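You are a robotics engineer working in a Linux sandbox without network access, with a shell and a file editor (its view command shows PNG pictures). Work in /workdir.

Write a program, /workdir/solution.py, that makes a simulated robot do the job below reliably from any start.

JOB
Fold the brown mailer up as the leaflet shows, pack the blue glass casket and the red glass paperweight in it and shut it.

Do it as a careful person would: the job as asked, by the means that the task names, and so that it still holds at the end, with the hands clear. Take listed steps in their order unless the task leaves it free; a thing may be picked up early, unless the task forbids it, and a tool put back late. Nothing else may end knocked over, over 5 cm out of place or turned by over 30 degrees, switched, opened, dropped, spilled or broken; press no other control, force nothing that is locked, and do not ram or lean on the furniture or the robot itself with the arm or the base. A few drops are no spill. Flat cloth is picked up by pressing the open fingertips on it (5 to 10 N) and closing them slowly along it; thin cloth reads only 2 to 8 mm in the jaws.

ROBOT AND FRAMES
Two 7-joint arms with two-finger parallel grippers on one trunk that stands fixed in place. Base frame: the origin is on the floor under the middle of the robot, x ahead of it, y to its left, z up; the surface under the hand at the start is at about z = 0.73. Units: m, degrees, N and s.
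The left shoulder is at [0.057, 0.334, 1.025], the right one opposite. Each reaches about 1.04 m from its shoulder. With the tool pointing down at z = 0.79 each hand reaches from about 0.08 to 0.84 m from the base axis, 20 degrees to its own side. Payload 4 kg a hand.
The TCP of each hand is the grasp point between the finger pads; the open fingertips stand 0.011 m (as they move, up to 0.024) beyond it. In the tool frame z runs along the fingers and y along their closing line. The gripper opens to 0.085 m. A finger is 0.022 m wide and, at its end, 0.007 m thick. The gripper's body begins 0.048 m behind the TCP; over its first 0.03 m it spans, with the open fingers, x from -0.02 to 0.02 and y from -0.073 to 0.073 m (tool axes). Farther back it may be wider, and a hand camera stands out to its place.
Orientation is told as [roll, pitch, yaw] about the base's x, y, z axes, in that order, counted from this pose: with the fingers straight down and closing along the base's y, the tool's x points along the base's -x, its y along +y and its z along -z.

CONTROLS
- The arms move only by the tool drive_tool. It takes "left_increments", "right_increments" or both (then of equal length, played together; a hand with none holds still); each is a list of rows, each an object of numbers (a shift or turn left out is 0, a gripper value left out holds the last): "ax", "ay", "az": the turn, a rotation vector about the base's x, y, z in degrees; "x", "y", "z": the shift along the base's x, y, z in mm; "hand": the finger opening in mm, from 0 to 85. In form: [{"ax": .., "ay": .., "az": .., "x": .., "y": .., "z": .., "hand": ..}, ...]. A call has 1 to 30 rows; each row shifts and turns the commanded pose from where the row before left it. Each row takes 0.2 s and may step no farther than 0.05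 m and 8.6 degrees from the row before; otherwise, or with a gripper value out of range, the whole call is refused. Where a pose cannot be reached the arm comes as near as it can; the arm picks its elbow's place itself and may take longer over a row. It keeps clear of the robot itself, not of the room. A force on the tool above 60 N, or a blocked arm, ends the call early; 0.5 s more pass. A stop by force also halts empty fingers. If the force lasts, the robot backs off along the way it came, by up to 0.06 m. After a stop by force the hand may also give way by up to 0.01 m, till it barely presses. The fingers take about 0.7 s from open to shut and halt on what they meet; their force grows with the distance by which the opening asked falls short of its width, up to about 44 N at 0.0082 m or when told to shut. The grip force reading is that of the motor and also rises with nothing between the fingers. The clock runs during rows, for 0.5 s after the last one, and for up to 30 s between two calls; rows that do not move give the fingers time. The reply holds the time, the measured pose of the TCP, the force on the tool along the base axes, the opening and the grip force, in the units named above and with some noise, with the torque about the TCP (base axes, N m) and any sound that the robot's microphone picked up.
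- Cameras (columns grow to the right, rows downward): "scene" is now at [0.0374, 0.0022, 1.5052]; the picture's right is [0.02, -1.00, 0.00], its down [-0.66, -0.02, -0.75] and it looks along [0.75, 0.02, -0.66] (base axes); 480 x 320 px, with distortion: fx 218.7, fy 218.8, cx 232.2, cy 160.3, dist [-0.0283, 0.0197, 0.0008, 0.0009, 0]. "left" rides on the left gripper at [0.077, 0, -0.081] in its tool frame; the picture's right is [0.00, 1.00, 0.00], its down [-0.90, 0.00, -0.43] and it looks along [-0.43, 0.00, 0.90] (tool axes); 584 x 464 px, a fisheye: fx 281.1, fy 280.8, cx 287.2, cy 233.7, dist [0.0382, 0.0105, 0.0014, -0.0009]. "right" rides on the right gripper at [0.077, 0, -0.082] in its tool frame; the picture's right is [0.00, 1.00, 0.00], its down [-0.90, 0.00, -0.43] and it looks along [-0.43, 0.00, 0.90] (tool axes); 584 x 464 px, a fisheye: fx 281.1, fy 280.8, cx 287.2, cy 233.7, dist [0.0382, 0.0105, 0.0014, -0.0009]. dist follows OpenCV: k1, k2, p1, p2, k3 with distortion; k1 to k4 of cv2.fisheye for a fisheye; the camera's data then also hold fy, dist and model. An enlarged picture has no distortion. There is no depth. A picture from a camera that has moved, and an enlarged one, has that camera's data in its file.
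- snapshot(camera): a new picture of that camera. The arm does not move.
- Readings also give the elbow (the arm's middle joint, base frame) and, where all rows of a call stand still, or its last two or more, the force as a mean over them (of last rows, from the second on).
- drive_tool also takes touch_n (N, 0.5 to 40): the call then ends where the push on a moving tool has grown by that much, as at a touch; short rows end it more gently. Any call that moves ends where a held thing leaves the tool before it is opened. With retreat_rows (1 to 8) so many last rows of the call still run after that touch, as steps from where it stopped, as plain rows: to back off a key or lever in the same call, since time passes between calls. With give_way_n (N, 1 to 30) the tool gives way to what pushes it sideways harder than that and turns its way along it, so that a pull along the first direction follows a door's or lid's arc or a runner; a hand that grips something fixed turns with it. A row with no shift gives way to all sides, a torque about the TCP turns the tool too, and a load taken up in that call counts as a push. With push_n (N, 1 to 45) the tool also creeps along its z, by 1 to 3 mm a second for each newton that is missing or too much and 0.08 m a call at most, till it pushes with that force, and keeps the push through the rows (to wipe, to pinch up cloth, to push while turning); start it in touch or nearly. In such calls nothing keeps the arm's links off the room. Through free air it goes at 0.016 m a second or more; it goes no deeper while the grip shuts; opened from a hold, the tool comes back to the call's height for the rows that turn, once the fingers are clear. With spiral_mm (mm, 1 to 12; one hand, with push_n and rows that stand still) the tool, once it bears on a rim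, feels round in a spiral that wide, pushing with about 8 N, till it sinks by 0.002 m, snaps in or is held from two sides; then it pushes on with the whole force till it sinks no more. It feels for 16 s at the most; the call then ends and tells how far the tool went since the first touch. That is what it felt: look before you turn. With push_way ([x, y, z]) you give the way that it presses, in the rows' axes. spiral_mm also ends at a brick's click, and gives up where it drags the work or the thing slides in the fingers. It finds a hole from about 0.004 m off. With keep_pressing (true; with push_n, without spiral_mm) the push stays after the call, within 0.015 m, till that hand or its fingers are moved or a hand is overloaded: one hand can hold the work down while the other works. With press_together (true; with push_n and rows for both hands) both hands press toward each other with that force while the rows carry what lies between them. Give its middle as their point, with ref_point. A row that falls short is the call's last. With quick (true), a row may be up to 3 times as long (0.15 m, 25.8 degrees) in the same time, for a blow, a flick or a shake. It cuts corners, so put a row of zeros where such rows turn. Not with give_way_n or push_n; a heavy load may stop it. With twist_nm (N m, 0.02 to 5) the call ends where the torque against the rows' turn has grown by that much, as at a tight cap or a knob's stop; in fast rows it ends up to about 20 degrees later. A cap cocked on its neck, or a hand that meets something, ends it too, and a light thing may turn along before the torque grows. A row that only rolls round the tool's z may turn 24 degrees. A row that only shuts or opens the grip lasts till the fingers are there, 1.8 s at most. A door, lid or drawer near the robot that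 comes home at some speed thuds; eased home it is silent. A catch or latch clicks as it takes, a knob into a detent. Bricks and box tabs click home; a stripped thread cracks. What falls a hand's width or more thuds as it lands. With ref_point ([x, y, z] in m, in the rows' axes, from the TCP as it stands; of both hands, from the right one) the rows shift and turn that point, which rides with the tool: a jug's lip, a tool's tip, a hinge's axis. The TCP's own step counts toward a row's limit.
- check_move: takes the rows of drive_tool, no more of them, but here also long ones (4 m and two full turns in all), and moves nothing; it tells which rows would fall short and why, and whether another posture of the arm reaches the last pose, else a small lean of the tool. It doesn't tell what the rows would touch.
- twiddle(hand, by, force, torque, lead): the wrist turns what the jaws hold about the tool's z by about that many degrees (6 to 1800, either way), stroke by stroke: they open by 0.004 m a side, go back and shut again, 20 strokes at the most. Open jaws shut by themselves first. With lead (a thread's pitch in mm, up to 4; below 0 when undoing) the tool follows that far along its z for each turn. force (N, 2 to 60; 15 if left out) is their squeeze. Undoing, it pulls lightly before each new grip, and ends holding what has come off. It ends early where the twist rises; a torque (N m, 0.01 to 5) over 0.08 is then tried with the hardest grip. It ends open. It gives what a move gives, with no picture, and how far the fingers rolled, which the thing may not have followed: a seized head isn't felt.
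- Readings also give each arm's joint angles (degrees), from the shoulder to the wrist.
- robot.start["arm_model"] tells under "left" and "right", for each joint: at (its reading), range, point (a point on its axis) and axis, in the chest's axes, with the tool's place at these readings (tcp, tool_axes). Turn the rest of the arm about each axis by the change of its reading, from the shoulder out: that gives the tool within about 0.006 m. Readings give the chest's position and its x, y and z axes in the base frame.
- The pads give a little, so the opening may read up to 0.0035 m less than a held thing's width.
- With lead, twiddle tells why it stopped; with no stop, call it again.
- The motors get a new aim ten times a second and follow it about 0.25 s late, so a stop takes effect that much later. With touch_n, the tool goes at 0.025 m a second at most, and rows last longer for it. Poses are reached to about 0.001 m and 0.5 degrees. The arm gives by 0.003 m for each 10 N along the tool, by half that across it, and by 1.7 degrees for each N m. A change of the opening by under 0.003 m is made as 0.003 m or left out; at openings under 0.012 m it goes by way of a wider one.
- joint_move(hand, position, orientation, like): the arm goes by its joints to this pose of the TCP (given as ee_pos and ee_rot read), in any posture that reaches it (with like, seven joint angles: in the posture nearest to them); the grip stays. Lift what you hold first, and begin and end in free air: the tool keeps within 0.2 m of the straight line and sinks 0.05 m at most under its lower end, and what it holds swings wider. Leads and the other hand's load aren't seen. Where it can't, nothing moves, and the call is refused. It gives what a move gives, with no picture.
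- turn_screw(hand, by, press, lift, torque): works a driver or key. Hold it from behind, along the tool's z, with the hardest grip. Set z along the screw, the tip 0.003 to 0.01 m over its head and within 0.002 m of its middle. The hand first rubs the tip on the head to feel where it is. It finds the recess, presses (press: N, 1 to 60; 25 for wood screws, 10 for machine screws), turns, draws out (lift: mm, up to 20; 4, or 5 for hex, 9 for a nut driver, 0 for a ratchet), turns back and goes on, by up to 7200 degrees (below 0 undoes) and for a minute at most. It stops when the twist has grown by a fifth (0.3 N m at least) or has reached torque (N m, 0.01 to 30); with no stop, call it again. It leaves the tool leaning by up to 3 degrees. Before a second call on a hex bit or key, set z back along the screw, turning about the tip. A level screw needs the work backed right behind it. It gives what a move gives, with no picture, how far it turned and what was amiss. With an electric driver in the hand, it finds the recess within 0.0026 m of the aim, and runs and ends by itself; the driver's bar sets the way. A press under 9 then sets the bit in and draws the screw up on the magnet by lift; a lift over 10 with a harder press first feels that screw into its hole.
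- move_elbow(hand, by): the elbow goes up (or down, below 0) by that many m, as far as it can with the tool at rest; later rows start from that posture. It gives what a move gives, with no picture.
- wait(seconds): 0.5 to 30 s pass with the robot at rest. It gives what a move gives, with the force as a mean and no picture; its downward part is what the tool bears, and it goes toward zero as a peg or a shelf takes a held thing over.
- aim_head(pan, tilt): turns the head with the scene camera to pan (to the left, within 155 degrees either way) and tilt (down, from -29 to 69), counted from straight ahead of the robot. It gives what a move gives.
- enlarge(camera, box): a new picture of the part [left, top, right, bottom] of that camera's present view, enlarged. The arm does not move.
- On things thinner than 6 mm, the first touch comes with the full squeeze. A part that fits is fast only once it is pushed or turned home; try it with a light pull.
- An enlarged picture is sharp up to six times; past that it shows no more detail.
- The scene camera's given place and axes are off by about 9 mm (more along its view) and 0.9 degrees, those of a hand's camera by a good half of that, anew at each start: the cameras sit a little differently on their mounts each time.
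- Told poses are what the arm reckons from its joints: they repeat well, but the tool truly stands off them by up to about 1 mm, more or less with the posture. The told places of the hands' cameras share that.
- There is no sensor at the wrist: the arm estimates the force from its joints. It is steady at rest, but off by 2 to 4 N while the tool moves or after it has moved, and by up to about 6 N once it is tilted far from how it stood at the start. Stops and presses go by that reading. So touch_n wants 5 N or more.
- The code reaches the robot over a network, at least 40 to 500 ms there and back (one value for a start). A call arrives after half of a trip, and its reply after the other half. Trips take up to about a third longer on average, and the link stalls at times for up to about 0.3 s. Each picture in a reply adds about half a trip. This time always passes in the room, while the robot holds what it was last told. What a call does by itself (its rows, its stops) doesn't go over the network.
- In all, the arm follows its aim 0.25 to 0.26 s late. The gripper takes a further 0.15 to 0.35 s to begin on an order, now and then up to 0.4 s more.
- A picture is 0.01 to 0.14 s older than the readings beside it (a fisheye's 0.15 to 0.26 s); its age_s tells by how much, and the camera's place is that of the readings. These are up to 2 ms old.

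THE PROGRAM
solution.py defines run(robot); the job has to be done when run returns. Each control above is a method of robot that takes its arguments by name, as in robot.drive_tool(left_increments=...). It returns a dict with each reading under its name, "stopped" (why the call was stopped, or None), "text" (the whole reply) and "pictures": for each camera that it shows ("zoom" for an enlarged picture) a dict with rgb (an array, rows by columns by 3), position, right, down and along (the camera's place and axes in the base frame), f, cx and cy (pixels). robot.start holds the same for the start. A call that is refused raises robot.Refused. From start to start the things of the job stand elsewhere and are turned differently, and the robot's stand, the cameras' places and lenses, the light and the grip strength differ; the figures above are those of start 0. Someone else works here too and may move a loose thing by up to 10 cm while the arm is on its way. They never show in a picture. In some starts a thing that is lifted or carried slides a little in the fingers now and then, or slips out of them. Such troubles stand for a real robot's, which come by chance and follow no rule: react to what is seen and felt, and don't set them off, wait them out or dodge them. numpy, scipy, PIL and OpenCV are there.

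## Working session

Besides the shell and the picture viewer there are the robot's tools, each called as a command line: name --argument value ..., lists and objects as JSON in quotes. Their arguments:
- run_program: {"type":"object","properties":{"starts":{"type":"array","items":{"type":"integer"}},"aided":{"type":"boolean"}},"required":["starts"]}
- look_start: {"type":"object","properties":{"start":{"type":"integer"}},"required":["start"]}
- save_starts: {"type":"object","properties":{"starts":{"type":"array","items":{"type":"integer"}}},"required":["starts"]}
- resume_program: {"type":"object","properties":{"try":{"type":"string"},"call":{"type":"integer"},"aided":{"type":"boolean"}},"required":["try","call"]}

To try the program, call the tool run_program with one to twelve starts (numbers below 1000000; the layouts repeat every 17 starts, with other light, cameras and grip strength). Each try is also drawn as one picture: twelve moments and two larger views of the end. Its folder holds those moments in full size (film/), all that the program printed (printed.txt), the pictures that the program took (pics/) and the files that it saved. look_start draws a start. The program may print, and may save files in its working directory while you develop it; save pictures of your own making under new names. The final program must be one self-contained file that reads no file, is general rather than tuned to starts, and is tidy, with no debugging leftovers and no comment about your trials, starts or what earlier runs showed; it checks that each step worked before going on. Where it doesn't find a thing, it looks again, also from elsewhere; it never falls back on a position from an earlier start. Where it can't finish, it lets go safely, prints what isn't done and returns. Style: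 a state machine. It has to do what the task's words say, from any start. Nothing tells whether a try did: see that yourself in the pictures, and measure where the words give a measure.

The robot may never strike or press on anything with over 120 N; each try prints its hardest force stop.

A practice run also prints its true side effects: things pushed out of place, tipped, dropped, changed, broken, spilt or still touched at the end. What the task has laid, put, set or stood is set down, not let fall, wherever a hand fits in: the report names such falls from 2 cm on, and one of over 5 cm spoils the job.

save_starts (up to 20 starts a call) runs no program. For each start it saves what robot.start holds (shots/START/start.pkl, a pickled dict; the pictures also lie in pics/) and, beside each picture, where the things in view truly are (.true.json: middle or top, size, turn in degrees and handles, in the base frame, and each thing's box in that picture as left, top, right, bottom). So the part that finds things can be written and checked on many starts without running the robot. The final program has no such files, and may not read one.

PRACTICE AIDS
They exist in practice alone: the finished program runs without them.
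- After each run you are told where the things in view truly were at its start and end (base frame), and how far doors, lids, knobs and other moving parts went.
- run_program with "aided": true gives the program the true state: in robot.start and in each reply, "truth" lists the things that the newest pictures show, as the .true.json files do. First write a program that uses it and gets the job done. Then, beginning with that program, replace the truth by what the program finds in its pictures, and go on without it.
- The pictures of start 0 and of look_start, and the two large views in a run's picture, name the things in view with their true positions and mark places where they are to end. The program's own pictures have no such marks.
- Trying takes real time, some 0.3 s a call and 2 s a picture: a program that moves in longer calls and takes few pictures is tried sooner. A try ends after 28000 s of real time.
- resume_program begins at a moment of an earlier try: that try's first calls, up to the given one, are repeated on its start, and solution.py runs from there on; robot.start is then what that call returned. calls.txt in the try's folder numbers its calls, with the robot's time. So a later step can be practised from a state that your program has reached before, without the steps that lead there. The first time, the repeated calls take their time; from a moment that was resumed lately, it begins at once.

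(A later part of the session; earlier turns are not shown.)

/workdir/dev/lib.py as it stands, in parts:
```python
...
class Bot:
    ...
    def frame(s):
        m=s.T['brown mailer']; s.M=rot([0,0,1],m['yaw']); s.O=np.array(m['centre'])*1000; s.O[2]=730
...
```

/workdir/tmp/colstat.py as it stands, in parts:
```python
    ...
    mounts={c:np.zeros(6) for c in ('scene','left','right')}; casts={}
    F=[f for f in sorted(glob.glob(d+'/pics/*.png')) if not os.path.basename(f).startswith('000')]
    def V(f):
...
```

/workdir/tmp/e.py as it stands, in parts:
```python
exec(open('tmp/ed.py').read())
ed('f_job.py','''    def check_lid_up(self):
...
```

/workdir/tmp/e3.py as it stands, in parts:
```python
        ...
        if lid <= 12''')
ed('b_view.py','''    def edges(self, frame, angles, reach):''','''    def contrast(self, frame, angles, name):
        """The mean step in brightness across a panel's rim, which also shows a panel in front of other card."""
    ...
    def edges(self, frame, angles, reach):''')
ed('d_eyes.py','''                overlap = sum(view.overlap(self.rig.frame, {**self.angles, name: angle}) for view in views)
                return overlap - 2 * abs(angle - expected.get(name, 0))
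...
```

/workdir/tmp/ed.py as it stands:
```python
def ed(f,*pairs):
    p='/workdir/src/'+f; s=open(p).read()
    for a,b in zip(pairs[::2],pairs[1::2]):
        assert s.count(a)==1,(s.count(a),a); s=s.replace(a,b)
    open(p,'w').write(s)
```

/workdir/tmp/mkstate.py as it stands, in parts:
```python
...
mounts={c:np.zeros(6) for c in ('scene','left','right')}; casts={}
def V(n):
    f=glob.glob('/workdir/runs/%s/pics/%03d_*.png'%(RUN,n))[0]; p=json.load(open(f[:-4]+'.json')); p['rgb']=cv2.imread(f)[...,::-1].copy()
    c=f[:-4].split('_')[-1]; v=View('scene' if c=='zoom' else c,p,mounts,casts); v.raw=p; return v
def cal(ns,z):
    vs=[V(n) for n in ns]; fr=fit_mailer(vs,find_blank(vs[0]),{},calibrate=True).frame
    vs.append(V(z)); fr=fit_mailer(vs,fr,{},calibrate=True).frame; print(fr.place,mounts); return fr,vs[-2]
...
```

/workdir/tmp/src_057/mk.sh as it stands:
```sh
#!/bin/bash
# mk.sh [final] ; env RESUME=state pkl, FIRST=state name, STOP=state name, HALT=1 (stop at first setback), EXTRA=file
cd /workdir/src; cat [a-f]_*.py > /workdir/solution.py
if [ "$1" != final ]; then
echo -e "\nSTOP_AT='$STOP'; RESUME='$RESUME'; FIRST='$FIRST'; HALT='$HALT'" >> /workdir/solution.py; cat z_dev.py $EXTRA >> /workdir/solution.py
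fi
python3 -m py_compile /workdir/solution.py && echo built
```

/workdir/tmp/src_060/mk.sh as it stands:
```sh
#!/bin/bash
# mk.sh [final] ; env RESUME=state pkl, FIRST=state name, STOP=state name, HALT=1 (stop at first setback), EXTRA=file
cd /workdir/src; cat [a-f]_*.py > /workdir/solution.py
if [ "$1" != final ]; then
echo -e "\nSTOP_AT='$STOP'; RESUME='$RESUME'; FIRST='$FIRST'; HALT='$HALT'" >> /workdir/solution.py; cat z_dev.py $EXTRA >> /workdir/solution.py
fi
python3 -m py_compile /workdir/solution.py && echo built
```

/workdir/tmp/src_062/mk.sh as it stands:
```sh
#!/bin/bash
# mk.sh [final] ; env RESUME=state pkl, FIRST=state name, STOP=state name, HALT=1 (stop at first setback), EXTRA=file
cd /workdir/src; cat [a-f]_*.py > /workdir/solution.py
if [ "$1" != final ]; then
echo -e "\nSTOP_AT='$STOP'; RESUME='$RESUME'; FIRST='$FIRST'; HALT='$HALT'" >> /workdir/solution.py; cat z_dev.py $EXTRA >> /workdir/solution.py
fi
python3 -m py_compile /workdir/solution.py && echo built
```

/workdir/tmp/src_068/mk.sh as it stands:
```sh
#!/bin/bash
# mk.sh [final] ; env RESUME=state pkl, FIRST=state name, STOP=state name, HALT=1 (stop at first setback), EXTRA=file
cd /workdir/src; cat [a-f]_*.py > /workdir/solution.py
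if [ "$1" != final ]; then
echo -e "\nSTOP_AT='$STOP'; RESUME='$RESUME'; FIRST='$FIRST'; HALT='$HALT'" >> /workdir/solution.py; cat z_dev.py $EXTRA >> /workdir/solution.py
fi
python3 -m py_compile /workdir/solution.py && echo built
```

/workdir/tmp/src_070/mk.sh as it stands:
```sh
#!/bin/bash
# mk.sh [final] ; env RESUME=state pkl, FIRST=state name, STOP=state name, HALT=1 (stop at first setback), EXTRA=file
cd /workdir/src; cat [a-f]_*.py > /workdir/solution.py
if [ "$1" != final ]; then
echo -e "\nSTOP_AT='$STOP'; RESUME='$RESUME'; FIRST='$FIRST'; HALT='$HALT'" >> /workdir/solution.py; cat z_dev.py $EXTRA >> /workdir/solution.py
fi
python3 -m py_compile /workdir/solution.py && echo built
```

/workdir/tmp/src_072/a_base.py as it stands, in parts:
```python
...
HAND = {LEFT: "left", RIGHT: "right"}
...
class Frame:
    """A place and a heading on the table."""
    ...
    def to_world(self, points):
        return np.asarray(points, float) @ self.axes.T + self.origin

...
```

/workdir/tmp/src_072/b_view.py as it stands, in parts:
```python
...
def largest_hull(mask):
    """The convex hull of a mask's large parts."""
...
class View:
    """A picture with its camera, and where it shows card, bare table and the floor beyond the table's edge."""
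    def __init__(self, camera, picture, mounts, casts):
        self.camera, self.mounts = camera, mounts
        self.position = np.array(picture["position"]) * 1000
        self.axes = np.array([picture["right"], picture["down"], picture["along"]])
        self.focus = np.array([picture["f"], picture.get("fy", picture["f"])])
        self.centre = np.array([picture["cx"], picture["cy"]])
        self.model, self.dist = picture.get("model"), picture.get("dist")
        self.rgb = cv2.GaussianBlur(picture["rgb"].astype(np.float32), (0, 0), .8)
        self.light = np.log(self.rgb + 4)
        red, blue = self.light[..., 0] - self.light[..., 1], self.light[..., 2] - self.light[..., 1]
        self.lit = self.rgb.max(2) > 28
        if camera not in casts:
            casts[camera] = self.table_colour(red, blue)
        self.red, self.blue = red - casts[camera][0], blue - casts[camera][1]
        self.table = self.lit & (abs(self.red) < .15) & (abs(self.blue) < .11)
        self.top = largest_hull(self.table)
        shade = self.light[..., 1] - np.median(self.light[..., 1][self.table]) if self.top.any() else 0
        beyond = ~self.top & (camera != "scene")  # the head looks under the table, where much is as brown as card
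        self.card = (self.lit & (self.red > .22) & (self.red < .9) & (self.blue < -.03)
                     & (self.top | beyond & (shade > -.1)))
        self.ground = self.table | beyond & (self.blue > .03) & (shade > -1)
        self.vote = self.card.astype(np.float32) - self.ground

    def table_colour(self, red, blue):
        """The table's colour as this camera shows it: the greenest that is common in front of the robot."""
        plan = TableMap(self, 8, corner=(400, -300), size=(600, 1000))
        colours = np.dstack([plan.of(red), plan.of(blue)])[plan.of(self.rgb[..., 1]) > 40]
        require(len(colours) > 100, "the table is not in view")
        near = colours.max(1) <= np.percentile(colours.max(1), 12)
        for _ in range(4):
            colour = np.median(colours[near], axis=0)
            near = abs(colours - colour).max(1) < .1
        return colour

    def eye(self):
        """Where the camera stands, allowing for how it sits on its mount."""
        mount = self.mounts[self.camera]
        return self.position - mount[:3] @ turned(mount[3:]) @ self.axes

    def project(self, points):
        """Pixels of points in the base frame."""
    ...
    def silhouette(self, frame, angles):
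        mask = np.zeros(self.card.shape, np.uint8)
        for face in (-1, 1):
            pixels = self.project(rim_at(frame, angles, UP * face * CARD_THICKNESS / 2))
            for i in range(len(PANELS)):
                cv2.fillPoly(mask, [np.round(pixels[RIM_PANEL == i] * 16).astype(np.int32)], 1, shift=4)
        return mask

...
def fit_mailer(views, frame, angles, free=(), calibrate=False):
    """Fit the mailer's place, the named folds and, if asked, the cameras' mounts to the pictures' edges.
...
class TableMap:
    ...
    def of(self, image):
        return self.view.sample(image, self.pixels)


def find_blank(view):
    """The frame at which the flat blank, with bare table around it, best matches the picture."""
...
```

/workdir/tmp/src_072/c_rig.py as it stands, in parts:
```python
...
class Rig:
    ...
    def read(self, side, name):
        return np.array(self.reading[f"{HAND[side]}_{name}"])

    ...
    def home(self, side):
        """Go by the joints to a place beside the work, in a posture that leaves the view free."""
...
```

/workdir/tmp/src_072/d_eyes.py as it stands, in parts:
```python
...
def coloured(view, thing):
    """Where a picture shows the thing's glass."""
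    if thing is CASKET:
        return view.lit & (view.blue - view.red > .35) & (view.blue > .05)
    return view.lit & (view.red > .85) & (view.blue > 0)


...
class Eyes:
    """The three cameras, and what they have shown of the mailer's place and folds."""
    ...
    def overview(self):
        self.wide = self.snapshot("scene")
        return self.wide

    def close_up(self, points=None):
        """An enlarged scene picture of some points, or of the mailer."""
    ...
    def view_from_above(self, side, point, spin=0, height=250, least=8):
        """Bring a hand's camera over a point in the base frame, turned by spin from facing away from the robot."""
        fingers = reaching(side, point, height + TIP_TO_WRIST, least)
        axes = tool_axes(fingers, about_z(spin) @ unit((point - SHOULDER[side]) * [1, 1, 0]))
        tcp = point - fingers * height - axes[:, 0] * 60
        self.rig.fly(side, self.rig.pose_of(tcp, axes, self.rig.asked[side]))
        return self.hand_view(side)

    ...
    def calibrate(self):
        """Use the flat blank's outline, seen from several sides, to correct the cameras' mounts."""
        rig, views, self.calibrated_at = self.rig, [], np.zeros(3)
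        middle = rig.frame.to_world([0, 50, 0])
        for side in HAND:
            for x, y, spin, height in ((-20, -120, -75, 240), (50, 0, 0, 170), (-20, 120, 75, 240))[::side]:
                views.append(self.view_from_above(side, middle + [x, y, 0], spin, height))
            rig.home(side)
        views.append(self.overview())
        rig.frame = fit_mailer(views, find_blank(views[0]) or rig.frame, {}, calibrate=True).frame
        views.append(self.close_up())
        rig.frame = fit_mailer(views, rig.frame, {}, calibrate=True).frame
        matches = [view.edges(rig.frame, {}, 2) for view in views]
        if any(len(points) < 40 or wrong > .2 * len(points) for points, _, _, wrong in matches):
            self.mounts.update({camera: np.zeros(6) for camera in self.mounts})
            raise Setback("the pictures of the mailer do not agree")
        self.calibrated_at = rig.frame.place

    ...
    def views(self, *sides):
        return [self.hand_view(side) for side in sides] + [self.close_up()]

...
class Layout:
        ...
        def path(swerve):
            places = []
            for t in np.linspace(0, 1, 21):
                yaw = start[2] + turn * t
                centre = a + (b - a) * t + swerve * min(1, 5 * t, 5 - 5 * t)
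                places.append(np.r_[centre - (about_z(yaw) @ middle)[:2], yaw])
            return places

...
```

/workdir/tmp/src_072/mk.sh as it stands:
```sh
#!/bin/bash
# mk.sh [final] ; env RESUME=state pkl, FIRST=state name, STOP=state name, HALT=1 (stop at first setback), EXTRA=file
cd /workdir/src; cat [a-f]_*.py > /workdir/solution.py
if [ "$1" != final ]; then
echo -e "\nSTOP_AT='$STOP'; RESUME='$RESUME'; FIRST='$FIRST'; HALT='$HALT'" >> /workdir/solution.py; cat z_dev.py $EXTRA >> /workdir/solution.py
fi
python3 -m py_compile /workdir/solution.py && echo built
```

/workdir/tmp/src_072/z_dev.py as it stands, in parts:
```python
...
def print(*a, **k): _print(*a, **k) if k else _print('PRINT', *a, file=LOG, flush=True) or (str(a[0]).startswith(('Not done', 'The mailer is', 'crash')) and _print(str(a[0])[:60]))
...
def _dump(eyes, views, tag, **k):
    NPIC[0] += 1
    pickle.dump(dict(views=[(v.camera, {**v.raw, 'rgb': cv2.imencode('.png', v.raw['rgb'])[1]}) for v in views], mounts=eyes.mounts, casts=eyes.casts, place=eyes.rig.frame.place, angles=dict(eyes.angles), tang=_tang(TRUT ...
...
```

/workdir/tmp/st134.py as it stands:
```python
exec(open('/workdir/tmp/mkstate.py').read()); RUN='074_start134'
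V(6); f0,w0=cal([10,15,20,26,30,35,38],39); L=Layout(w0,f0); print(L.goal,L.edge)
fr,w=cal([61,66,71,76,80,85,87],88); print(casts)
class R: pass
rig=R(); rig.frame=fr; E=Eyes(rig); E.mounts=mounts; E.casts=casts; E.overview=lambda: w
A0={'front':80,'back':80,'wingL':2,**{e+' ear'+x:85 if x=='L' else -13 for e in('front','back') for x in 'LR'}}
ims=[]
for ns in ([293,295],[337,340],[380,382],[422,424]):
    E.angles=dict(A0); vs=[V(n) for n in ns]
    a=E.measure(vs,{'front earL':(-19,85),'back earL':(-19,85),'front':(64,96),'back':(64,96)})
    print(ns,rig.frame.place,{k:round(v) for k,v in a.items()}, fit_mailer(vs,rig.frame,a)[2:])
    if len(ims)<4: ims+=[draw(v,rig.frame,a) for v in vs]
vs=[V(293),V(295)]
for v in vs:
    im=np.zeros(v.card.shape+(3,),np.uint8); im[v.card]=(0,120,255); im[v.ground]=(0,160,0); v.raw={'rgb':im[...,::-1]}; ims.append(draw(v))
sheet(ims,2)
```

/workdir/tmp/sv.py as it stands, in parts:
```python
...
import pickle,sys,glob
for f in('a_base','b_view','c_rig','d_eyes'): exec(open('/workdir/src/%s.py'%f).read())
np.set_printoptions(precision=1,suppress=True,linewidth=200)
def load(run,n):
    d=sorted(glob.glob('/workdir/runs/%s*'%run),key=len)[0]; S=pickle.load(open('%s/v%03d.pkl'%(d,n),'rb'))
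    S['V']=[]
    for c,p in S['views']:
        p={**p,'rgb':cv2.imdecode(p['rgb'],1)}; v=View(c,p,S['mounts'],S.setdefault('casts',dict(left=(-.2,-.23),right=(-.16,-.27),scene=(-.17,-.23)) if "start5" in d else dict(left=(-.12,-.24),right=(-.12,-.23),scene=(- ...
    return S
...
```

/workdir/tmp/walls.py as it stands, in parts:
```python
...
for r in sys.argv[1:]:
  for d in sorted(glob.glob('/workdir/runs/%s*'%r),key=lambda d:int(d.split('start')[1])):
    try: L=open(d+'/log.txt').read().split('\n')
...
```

```bash
cd /workdir && python3 - <<'E'
exec(open('tmp/ed.py').read())
ed('b_view.py','''        red, blue = self.light[..., 0] - self.light[..., 1], self.light[..., 2] - self.light[..., 1]
        self.lit = self.rgb.max(2) > 28
        if camera not in casts:
            casts[camera] = self.table_colour(red, blue)
        self.red, self.blue = red - casts[camera][0], blue - casts[camera][1]
        self.table = self.lit & (abs(self.red) < .15) & (abs(self.blue) < .11)
        self.top = largest_hull(self.table)
        shade = self.light[..., 1] - np.median(self.light[..., 1][self.table]) if self.top.any() else 0
        beyond = ~self.top & (camera != "scene")  # the head looks under the table, where much is as brown as card
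''','''        self.hue = self.light[..., ::2] - self.light[..., 1:2]
        self.lit = self.rgb.max(2) > 28
        if camera not in casts:
            casts[camera] = self.table_colour()
        self.classify(casts[camera])

    def classify(self, cast):
        """Tell card from ground by how much redder and bluer they are than the table's colour, the cast."""
        self.red, self.blue = self.hue[..., 0] - cast[0], self.hue[..., 1] - cast[1]
        self.table = self.lit & (self.red > -.35) & (self.red < .15) & (abs(self.blue) < .11)
        self.top = largest_hull(self.table)
        shade = self.light[..., 1] - np.median(self.light[..., 1][self.table]) if self.top.any() else 0
        beyond = ~self.top & (self.camera != "scene")  # the head looks under the table, where much is brown
''','''    def table_colour(self, red, blue):''','''    def table_colour(self):''',
'''        colours = np.dstack([plan.of(red), plan.of(blue)])[plan.of(self.rgb[..., 1]) > 40]''',
'''        colours = plan.of(self.hue)[plan.of(self.rgb[..., 1]) > 40]''',
'''        return colour

''','''        return colour

    def sheen(self, frame):
        """How much redder the cast has to be to suit the table beside the flat blank, going by the even card."""
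        card = self.red[self.card & (self.silhouette(frame, {}) > 0)]
        return np.array([max(0, np.median(card) - .41) if len(card) > 500 else 0, 0], np.float32)

''')
ed('d_eyes.py','''        return view.lit & (view.blue - view.red > .35) & (view.blue > .05)''','''        return view.lit & ~view.table & (view.blue - view.red > .35) & (view.blue > .05)''',
'''        rig.frame = fit_mailer(views, find_blank(views[0]) or rig.frame, {}, calibrate=True).frame
''','''        frame = find_blank(views[0]) or rig.frame
        for camera, view in {view.camera: view for view in views}.items():
            self.casts[camera] = self.casts[camera] + view.sheen(frame)
        for view in views:
            view.classify(self.casts[view.camera])
        rig.frame = fit_mailer(views, frame, {}, calibrate=True).frame
''','''        """Use the flat blank's outline, seen from several sides, to correct the cameras' mounts."""''','''        """Use the flat blank, seen from several sides, to correct the cameras' colours and mounts."""''')
E
python3 - <<'E'
s=open('/workdir/tmp/mkstate.py').read()
s=s.replace("vs=[V(n) for n in ns]; fr=fit_mailer(vs,find_blank(vs[0]),{},calibrate=True).frame","""vs=[V(n) for n in ns]; fr=find_blank(vs[0])
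    for c,v in {v.camera:v for v in vs}.items(): casts[c]=casts[c]+v.sheen(fr); print(c,'%.2f'%v.sheen(fr)[0],end=' ')
    for v in vs: v.classify(casts[v.camera])
    fr=fit_mailer(vs,fr,{},calibrate=True).frame""")
open('/workdir/tmp/mkstate.py','w').write(s)
E
python3 tmp/st134.py
```

```text
left 0.16 right 0.04 scene 0.08 [ 583.2  131.9 -114.9] {'scene': array([-1.1, -5.2, -0.8, -0.4,  0.5,  0.1]), 'left': array([-3.1, -2.1, -0.6, -0.2,  0.3, -0.2]), 'right': array([ 0.5, -3.9, -8.4, -0.5,  0.2, -0.2])}
[480 210 -87] 380.0
left 0.00 right 0.00 scene 0.02 [481.  208.8 -89.6] {'scene': array([ 2.4, -6.9,  0.5, -0.5,  0.4,  0.1]), 'left': array([-2.2, -2.8, -0.9, -0.3,  0.2, -0.2]), 'right': array([ 1.8, -3.7, -8.6, -0.5,  0.2, -0.3])}
{'scene': array([-0.1, -0.1], dtype=float32), 'left': array([-0.1, -0.2], dtype=float32), 'right': array([-0.1, -0.1], dtype=float32)}
[293, 295] [488.2 211.5 -90.4] {'front': 77, 'back': 83, 'wingL': 2, 'front earL': 85, 'front earR': -13, 'back earL': 81, 'back earR': -13} (534, 0.9587073608617595)
[337, 340] [488.3 211.9 -90.4] {'front': 74, 'back': 79, 'wingL': 2, 'front earL': 86, 'front earR': -13, 'back earL': 84, 'back earR': -13} (521, 0.9630314232902033)
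[380, 382] [489.  212.9 -90.4] {'front': 72, 'back': 75, 'wingL': 2, 'front earL': 86, 'front earR': -13, 'back earL': 84, 'back earR': -13} (493, 0.9610136452241715)
[422, 424] [489.7 213.6 -90.4] {'front': 71, 'back': 75, 'wingL': 2, 'front earL': 86, 'front earR': -13, 'back earL': 84, 'back earR': -13} (476, 0.9558232931726908)
```

View /workdir/tmp/m.png

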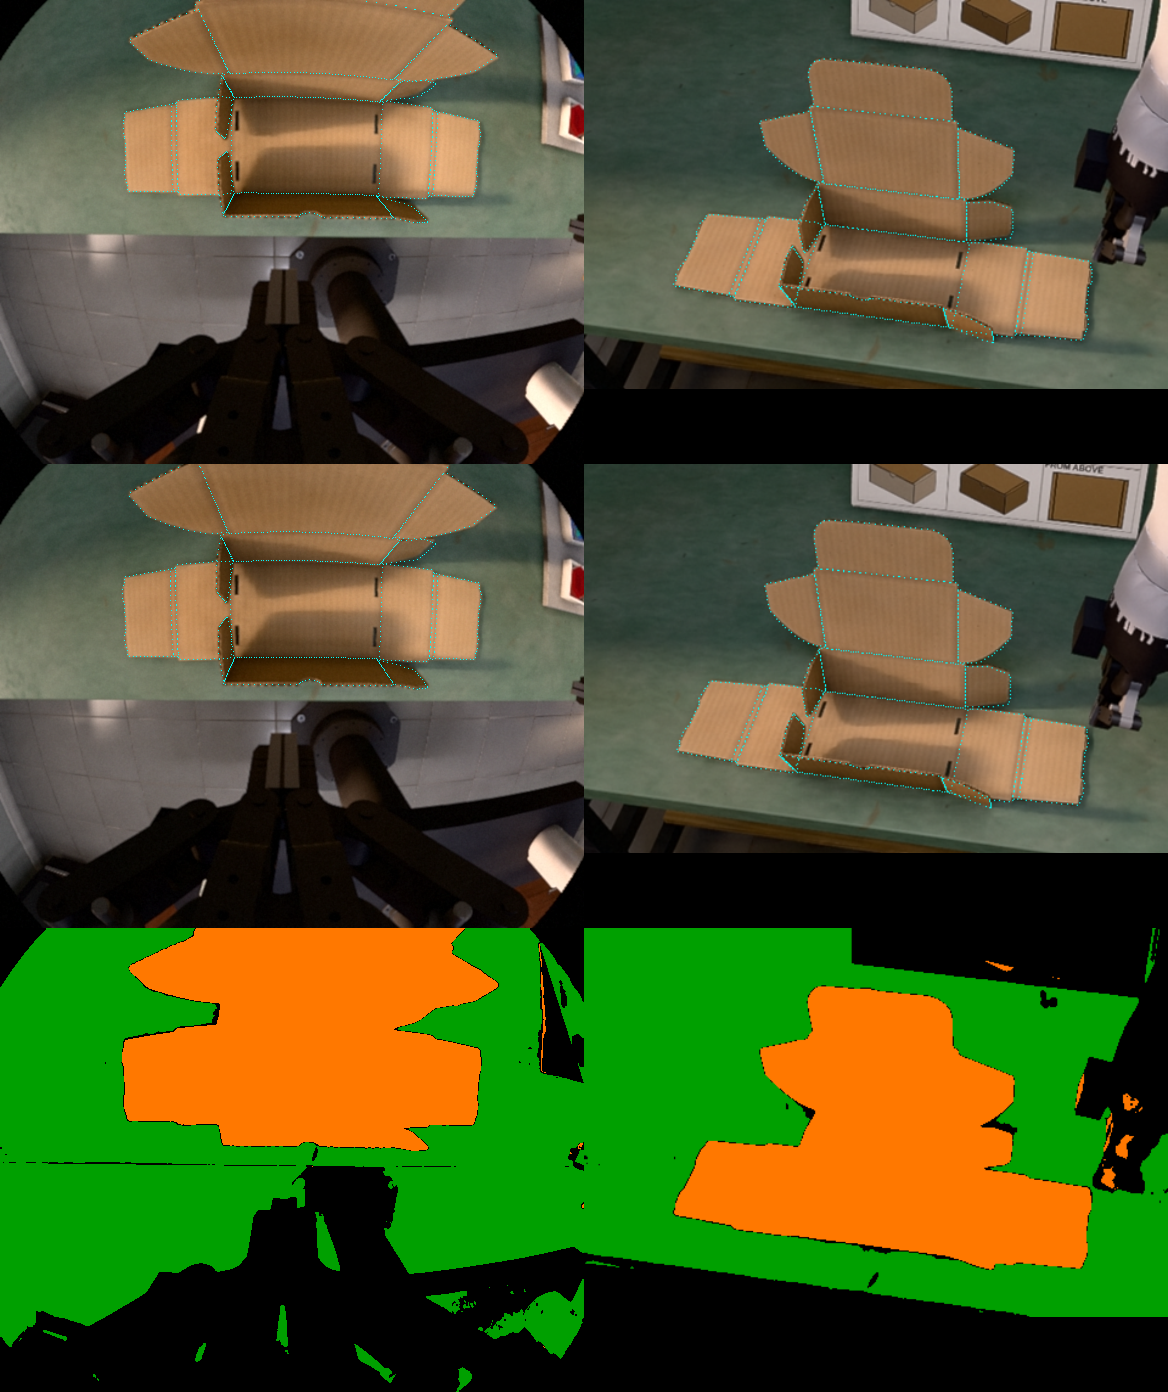

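```bash
cd /workdir && cat > tmp/regr.py <<'E'
import json,sys,glob,os
src=''.join(open('/workdir/src/%s.py'%f).read() for f in('a_base','b_view'))
K=float(sys.argv[1]); exec(src.replace('- .41)','- %f)'%K)); import pickle
cv2.setNumThreads(1)
np.set_printoptions(precision=1,suppress=True,linewidth=220)
res={}
for d in sorted(sum([glob.glob('/workdir/runs/%s*'%r) for r in sys.argv[2:]],[])):
    mounts={c:np.zeros(6) for c in ('scene','left','right')}; casts={}
    F=[f for f in sorted(glob.glob(d+'/pics/*.png')) if not os.path.basename(f).startswith('000')]
    def V(f):
        p=json.load(open(f[:-4]+'.json')); p['rgb']=cv2.imread(f)[...,::-1].copy()
        c=f[:-4].split('_')[-1]; return View('scene' if c=='zoom' else c,p,mounts,casts)
    kinds=[f[:-4].split('_')[-1][0] for f in F]; s=''.join(kinds); V(F[0])
    for m in re.finditer('lllrrrsz',s):
        vs=[V(f) for f in F[m.start():m.start()+7]]; fr=find_blank(vs[0]) or find_blank(vs[-1])
        for c,v in {v.camera:v for v in vs}.items(): casts[c]=casts[c]+v.sheen(fr)
        for v in vs: v.classify(casts[v.camera])
        fr=fit_mailer(vs,fr,{},calibrate=True).frame; vs.append(V(F[m.start()+7])); fit_mailer(vs,fr,{},calibrate=True)
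    E=[]
    for f in sorted(glob.glob(d+'/v*.pkl'))[6::3]:
        S=pickle.load(open(f,'rb'))
        if S['tag']=='thing' or S['tplace'] is None: continue
        vs=[View(c,{**p,'rgb':cv2.imdecode(p['rgb'],1)},mounts,casts) for c,p in S['views']]
        free=tuple(S['free']); A=S['angles']
        if A.get('back',0)>30 and A.get('outerR',0)<88 and 'back' not in free: free+=('back',)
        fit=fit_mailer(vs,Frame(*S['place']),A,free); e=fit.frame.place-S['tplace']
        E.append([np.hypot(*e[:2]),abs(e[2]),fit.share,fit.points])
    E=np.array(E); res[d]=E
    print(d.split('/')[-1],'xy mean %.2f max %.1f yaw %.2f q %.3f min %.2f n %.0f'%(E[:,0].mean(),E[:,0].max(),E[:,1].mean(),E[:,2].mean(),E[:,2].min(),E[:,3].mean()),flush=True)
E=np.concatenate(list(res.values())); print('ALL',K,'xy mean %.2f p95 %.2f max %.1f yaw %.2f q %.3f'%(E[:,0].mean(),np.percentile(E[:,0],95),E[:,0].max(),E[:,1].mean(),E[:,2].mean()))
E
export OMP_NUM_THREADS=1 OPENBLAS_NUM_THREADS=1; R="072 060_start41 060_start46 060_start50 060_start34 060_start35 060_start38 063_start65 063_start61"
(python3 tmp/regr.py 9 $R > tmp/r9.txt; python3 tmp/regr.py .37 $R > tmp/r37.txt) & (python3 tmp/regr.py .41 $R > tmp/r41.txt; python3 tmp/regr.py .33 $R > tmp/r33.txt); wait; paste <(cut -c1-70 tmp/r9.txt) <(cut -d' ' -f2- tmp/r41.txt | sed 's/xy mean//') <(cut -d' ' -f2- tmp/r37.txt| sed 's/xy mean//') <(cut -d' ' -f2- tmp/r33.txt| sed 's/xy mean//')
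```

```text
060_start34 xy mean 1.24 max 2.2 yaw 0.42 q 0.884 min 0.64 n 324	 1.22 max 2.2 yaw 0.42 q 0.886 min 0.63 n 325	 1.20 max 2.1 yaw 0.35 q 0.894 min 0.62 n 327	 1.10 max 1.8 yaw 0.32 q 0.905 min 0.64 n 336
060_start35 xy mean 1.45 max 2.5 yaw 0.30 q 0.873 min 0.59 n 280	 1.30 max 2.5 yaw 0.29 q 0.875 min 0.59 n 282	 1.26 max 2.5 yaw 0.28 q 0.879 min 0.58 n 281	 1.33 max 2.7 yaw 0.25 q 0.886 min 0.59 n 283
060_start38 xy mean 1.43 max 3.7 yaw 0.50 q 0.899 min 0.72 n 348	 1.43 max 3.7 yaw 0.50 q 0.899 min 0.72 n 348	 1.43 max 3.7 yaw 0.50 q 0.899 min 0.72 n 348	 1.53 max 3.7 yaw 0.47 q 0.896 min 0.74 n 348
060_start41 xy mean 1.13 max 1.6 yaw 0.31 q 0.940 min 0.72 n 350	 1.18 max 1.6 yaw 0.30 q 0.941 min 0.71 n 352	 1.13 max 1.6 yaw 0.28 q 0.948 min 0.72 n 353	 1.16 max 1.8 yaw 0.27 q 0.949 min 0.72 n 349
060_start46 xy mean 1.29 max 1.9 yaw 0.47 q 0.883 min 0.68 n 334	 1.20 max 1.9 yaw 0.46 q 0.902 min 0.70 n 350	 1.08 max 1.7 yaw 0.41 q 0.904 min 0.69 n 352	 0.93 max 1.6 yaw 0.37 q 0.915 min 0.67 n 357
060_start50 xy mean 4.12 max 17.6 yaw 0.49 q 0.890 min 0.56 n 245	 4.03 max 17.0 yaw 0.44 q 0.888 min 0.56 n 259	 3.93 max 16.1 yaw 0.45 q 0.895 min 0.57 n 265	 4.00 max 15.5 yaw 0.52 q 0.894 min 0.59 n 264
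063_start61 xy mean 1.68 max 2.6 yaw 0.20 q 0.942 min 0.76 n 347	 1.74 max 2.7 yaw 0.21 q 0.952 min 0.78 n 351	 1.77 max 2.5 yaw 0.23 q 0.956 min 0.80 n 354	 1.80 max 2.6 yaw 0.25 q 0.962 min 0.87 n 352
063_start65 xy mean 1.02 max 2.5 yaw 0.72 q 0.913 min 0.86 n 333	 0.95 max 1.7 yaw 0.43 q 0.920 min 0.83 n 385	 0.96 max 1.9 yaw 0.42 q 0.919 min 0.80 n 387	 0.79 max 1.3 yaw 0.39 q 0.897 min 0.77 n 386
072_start114 xy mean 2.47 max 4.0 yaw 1.03 q 0.849 min 0.70 n 335	 2.47 max 4.0 yaw 1.03 q 0.849 min 0.70 n 335	 2.38 max 3.9 yaw 1.03 q 0.850 min 0.69 n 335	 2.12 max 3.6 yaw 0.96 q 0.857 min 0.70 n 337
072_start115 xy mean 1.45 max 3.6 yaw 0.25 q 0.956 min 0.82 n 287	 1.45 max 3.6 yaw 0.25 q 0.956 min 0.82 n 287	 1.44 max 3.5 yaw 0.25 q 0.956 min 0.81 n 286	 1.35 max 3.1 yaw 0.23 q 0.963 min 0.81 n 286
072_start116 xy mean 2.08 max 6.1 yaw 1.08 q 0.823 min 0.60 n 291	 2.07 max 6.1 yaw 1.08 q 0.823 min 0.60 n 291	 1.99 max 5.9 yaw 1.02 q 0.831 min 0.62 n 295	 1.90 max 5.2 yaw 0.98 q 0.856 min 0.60 n 302
072_start120 xy mean 1.79 max 3.3 yaw 0.61 q 0.888 min 0.63 n 296	 1.78 max 3.2 yaw 0.63 q 0.890 min 0.64 n 296	 1.74 max 3.1 yaw 0.58 q 0.900 min 0.65 n 300	 1.70 max 3.3 yaw 0.53 q 0.901 min 0.68 n 301
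072_start26 xy mean 0.87 max 1.7 yaw 0.42 q 0.955 min 0.88 n 305	 0.87 max 1.7 yaw 0.42 q 0.955 min 0.88 n 305	 0.85 max 1.8 yaw 0.41 q 0.953 min 0.87 n 305	 0.80 max 1.6 yaw 0.41 q 0.956 min 0.85 n 302
072_start31 xy mean 2.18 max 5.7 yaw 1.16 q 0.808 min 0.46 n 290	 2.16 max 5.6 yaw 1.16 q 0.805 min 0.47 n 289	 2.05 max 5.9 yaw 1.19 q 0.804 min 0.46 n 289	 2.03 max 5.9 yaw 1.08 q 0.827 min 0.52 n 296
072_start42 xy mean 1.84 max 4.9 yaw 0.60 q 0.858 min 0.55 n 239	 1.84 max 4.9 yaw 0.60 q 0.858 min 0.55 n 239	 1.82 max 5.0 yaw 0.62 q 0.860 min 0.53 n 240	 1.74 max 5.0 yaw 0.49 q 0.878 min 0.57 n 244
072_start43 xy mean 1.36 max 4.2 yaw 0.43 q 0.917 min 0.69 n 287	 1.36 max 4.2 yaw 0.43 q 0.917 min 0.69 n 287	 1.35 max 4.1 yaw 0.43 q 0.917 min 0.69 n 287	 1.23 max 3.5 yaw 0.44 q 0.922 min 0.71 n 285
ALL 9.0 xy mean 1.73 p95 3.37 max 17.6 yaw 0.56 q 0.892	0.41  1.71 p95 3.28 max 17.0 yaw 0.54 q 0.894	0.37  1.67 p95 3.15 max 16.1 yaw 0.53 q 0.897	0.33  1.62 p95 3.01 max 15.5 yaw 0.50 q 0.904
```

```bash
cd /workdir && sed -i 's/np.median(card) - .41)/np.median(card) - .36)/' src/b_view.py && grep "CAL\|SEE" runs/072_start31/log.txt | cut -c1-170 | awk 'NR<4 || NR%3==0'
```

```text
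CAL [399.7  78.4 -59. ] [ 0.7 -0.6 -1. ] (2138, 0.9740318906605923) [  0.4  -2.5 -15.2   0.5  -1.   -1.5] [-4.3 -0.   6.6 -0.4 -0.  -1.1] [-2.5 -1.2  2.   0.2 -0.2 -1.7] 
SEE 1 lay_square:1271 at [399.2  77.  -58.4] moved [-0.5 -1.4  0.6] err [ 0.2 -2.  -0.4] n=578 q=0.83 
SEE 2 check_square:1286 at [444.7 215.5 -86.6] moved [-5.3 -4.4  0.4] err [ 3.7 -3.5 -1.6] n=315 q=1.00 
SEE 4 hold:1140 at [442.2 218.2 -86.4] moved [ 0.1  0.2 -0. ] err [ 1.2 -0.8 -1.4] n=610 q=0.85 
SEE 7 hold:1140 at [443.6 217.8 -86.4] moved [ 1.4  0.7 -0.1] err [ 1.6 -1.2 -1.4] n=465 q=0.95 
SEE 10 hold:1140 at [443.7 218.5 -86.4] moved [1.3 1.2 0.1] err [ 1.7 -0.5 -1.4] n=362 q=0.90 wL=14/33
SEE 13 hold:1140 at [445.6 219.4 -85.8] moved [3.6 1.6 0.7] err [ 3.6 -0.6 -0.8] n=533 q=0.82 wL=14/33
SEE 16 flatten_wing:1385 at [440.3 217.9 -85.7] moved [ 0.2 -0.6  0. ] err [ 0.3 -1.1 -0.7] n=302 q=0.84 ba=89/88 wL=33/33
SEE 19 check_front_set:1413 at [444.  217.3 -86.8] moved [ 5.6 -0.9 -0.9] err [-0.  -1.7 -0.8] n=542 q=0.94 fr=87/87
SEE 22 fold_ears:1426 at [444.5 217.7 -86.5] moved [-0.6 -1.7  0.3] err [ 0.5 -2.3 -0.5] n=360 q=0.95 
SEE 25 fold_ears:1426 at [444.9 218.6 -86.8] moved [-0.5  0.2 -0.1] err [ 0.9 -0.4 -0.8] n=312 q=0.91 
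SEE 28 hold:1140 at [445.3 218.4 -86.7] moved [0.6 0.7 0. ] err [ 1.3 -1.6 -0.7] n=342 q=0.96 
SEE 31 square_walls:1475 at [444.5 217.9 -86.9] moved [-0.7 -0.1 -0.3] err [ 0.5 -2.1 -0.9] n=209 q=0.73 
SEE 34 hold:1140 at [444.6 217.9 -86.9] moved [0.7 0.6 0.1] err [ 0.6 -2.1 -0.9] n=284 q=0.85 
SEE 37 roll_in:1518 at [444.7 217.3 -86.7] moved [-3.3 -0.1 -1.1] err [ 0.7 -1.7 -0.7] n=248 q=0.88 
SEE 40 pry:1186 at [446.6 217.7 -86.6] moved [-0.8  1.  -0.5] err [ 0.6 -1.3 -1.6] n=443 q=0.89 
SEE 43 check_crease:1508 at [447.2 215.5 -86.6] moved [ 0.3  0.1 -0.1] err [ 0.2 -1.5 -1.6] n=186 q=0.85 oL=51/89 tL=64/57
SEE 46 grab_wall:1196 at [447.2 216.1 -86.7] moved [ 0.4  0.8 -0.8] err [ 0.2 -0.9 -1.7] n=295 q=0.70 
SEE 52 check_packed:1685 at [474.6 129.4 -84.1] moved [ 0.4 -0.4 -0.1] err [-1.4 -1.6 -1.1] n=377 q=0.88 
SEE 60 grab_wall:1196 at [473.  129.2 -84.5] moved [-1.1 -0.  -0.1] err [-3.  -1.8 -1.5] n=545 q=0.85 
SEE 63 grab_wall:1196 at [471.3 126.2 -86.7] moved [-1.6 -0.5 -0.8] err [-3.7 -0.8 -1.7] n=483 q=0.77 
SEE 66 grab_wall:1196 at [471.6 125.5 -87.8] moved [-0.6  0.7 -0.1] err [-1.4 -0.5 -0.8] n=372 q=0.72 
SEE 69 hold:1140 at [473.7 126.5 -89.8] moved [-0.7  0.7 -0.1] err [-1.3 -0.5 -0.8] n=279 q=0.87 
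```

```bash
cd /workdir && cat > src/x_cal.py <<'E'
def _xcal(self):
    rig, views = self.rig, []
    middle = rig.frame.to_world([0, 50, 0])
    for side in HAND:
        for x, y, spin, height in ((-20, -120, -75, 240), (-20, -130, 15, 200), (50, 0, 0, 170), (-70, 0, 0, 280), (-20, 130, -15, 200), (-20, 120, 75, 240))[::side]:
            views.append(self.view_from_above(side, middle + [x, y, 0], spin, height))
        rig.home(side)
    views.append(self.overview()); views.append(self.close_up())
    _dump(self, views, 'cal'); raise _Stop
Eyes.calibrate = _xcal
E
EXTRA=x_cal.py src/mk.sh
```

```text
built
```

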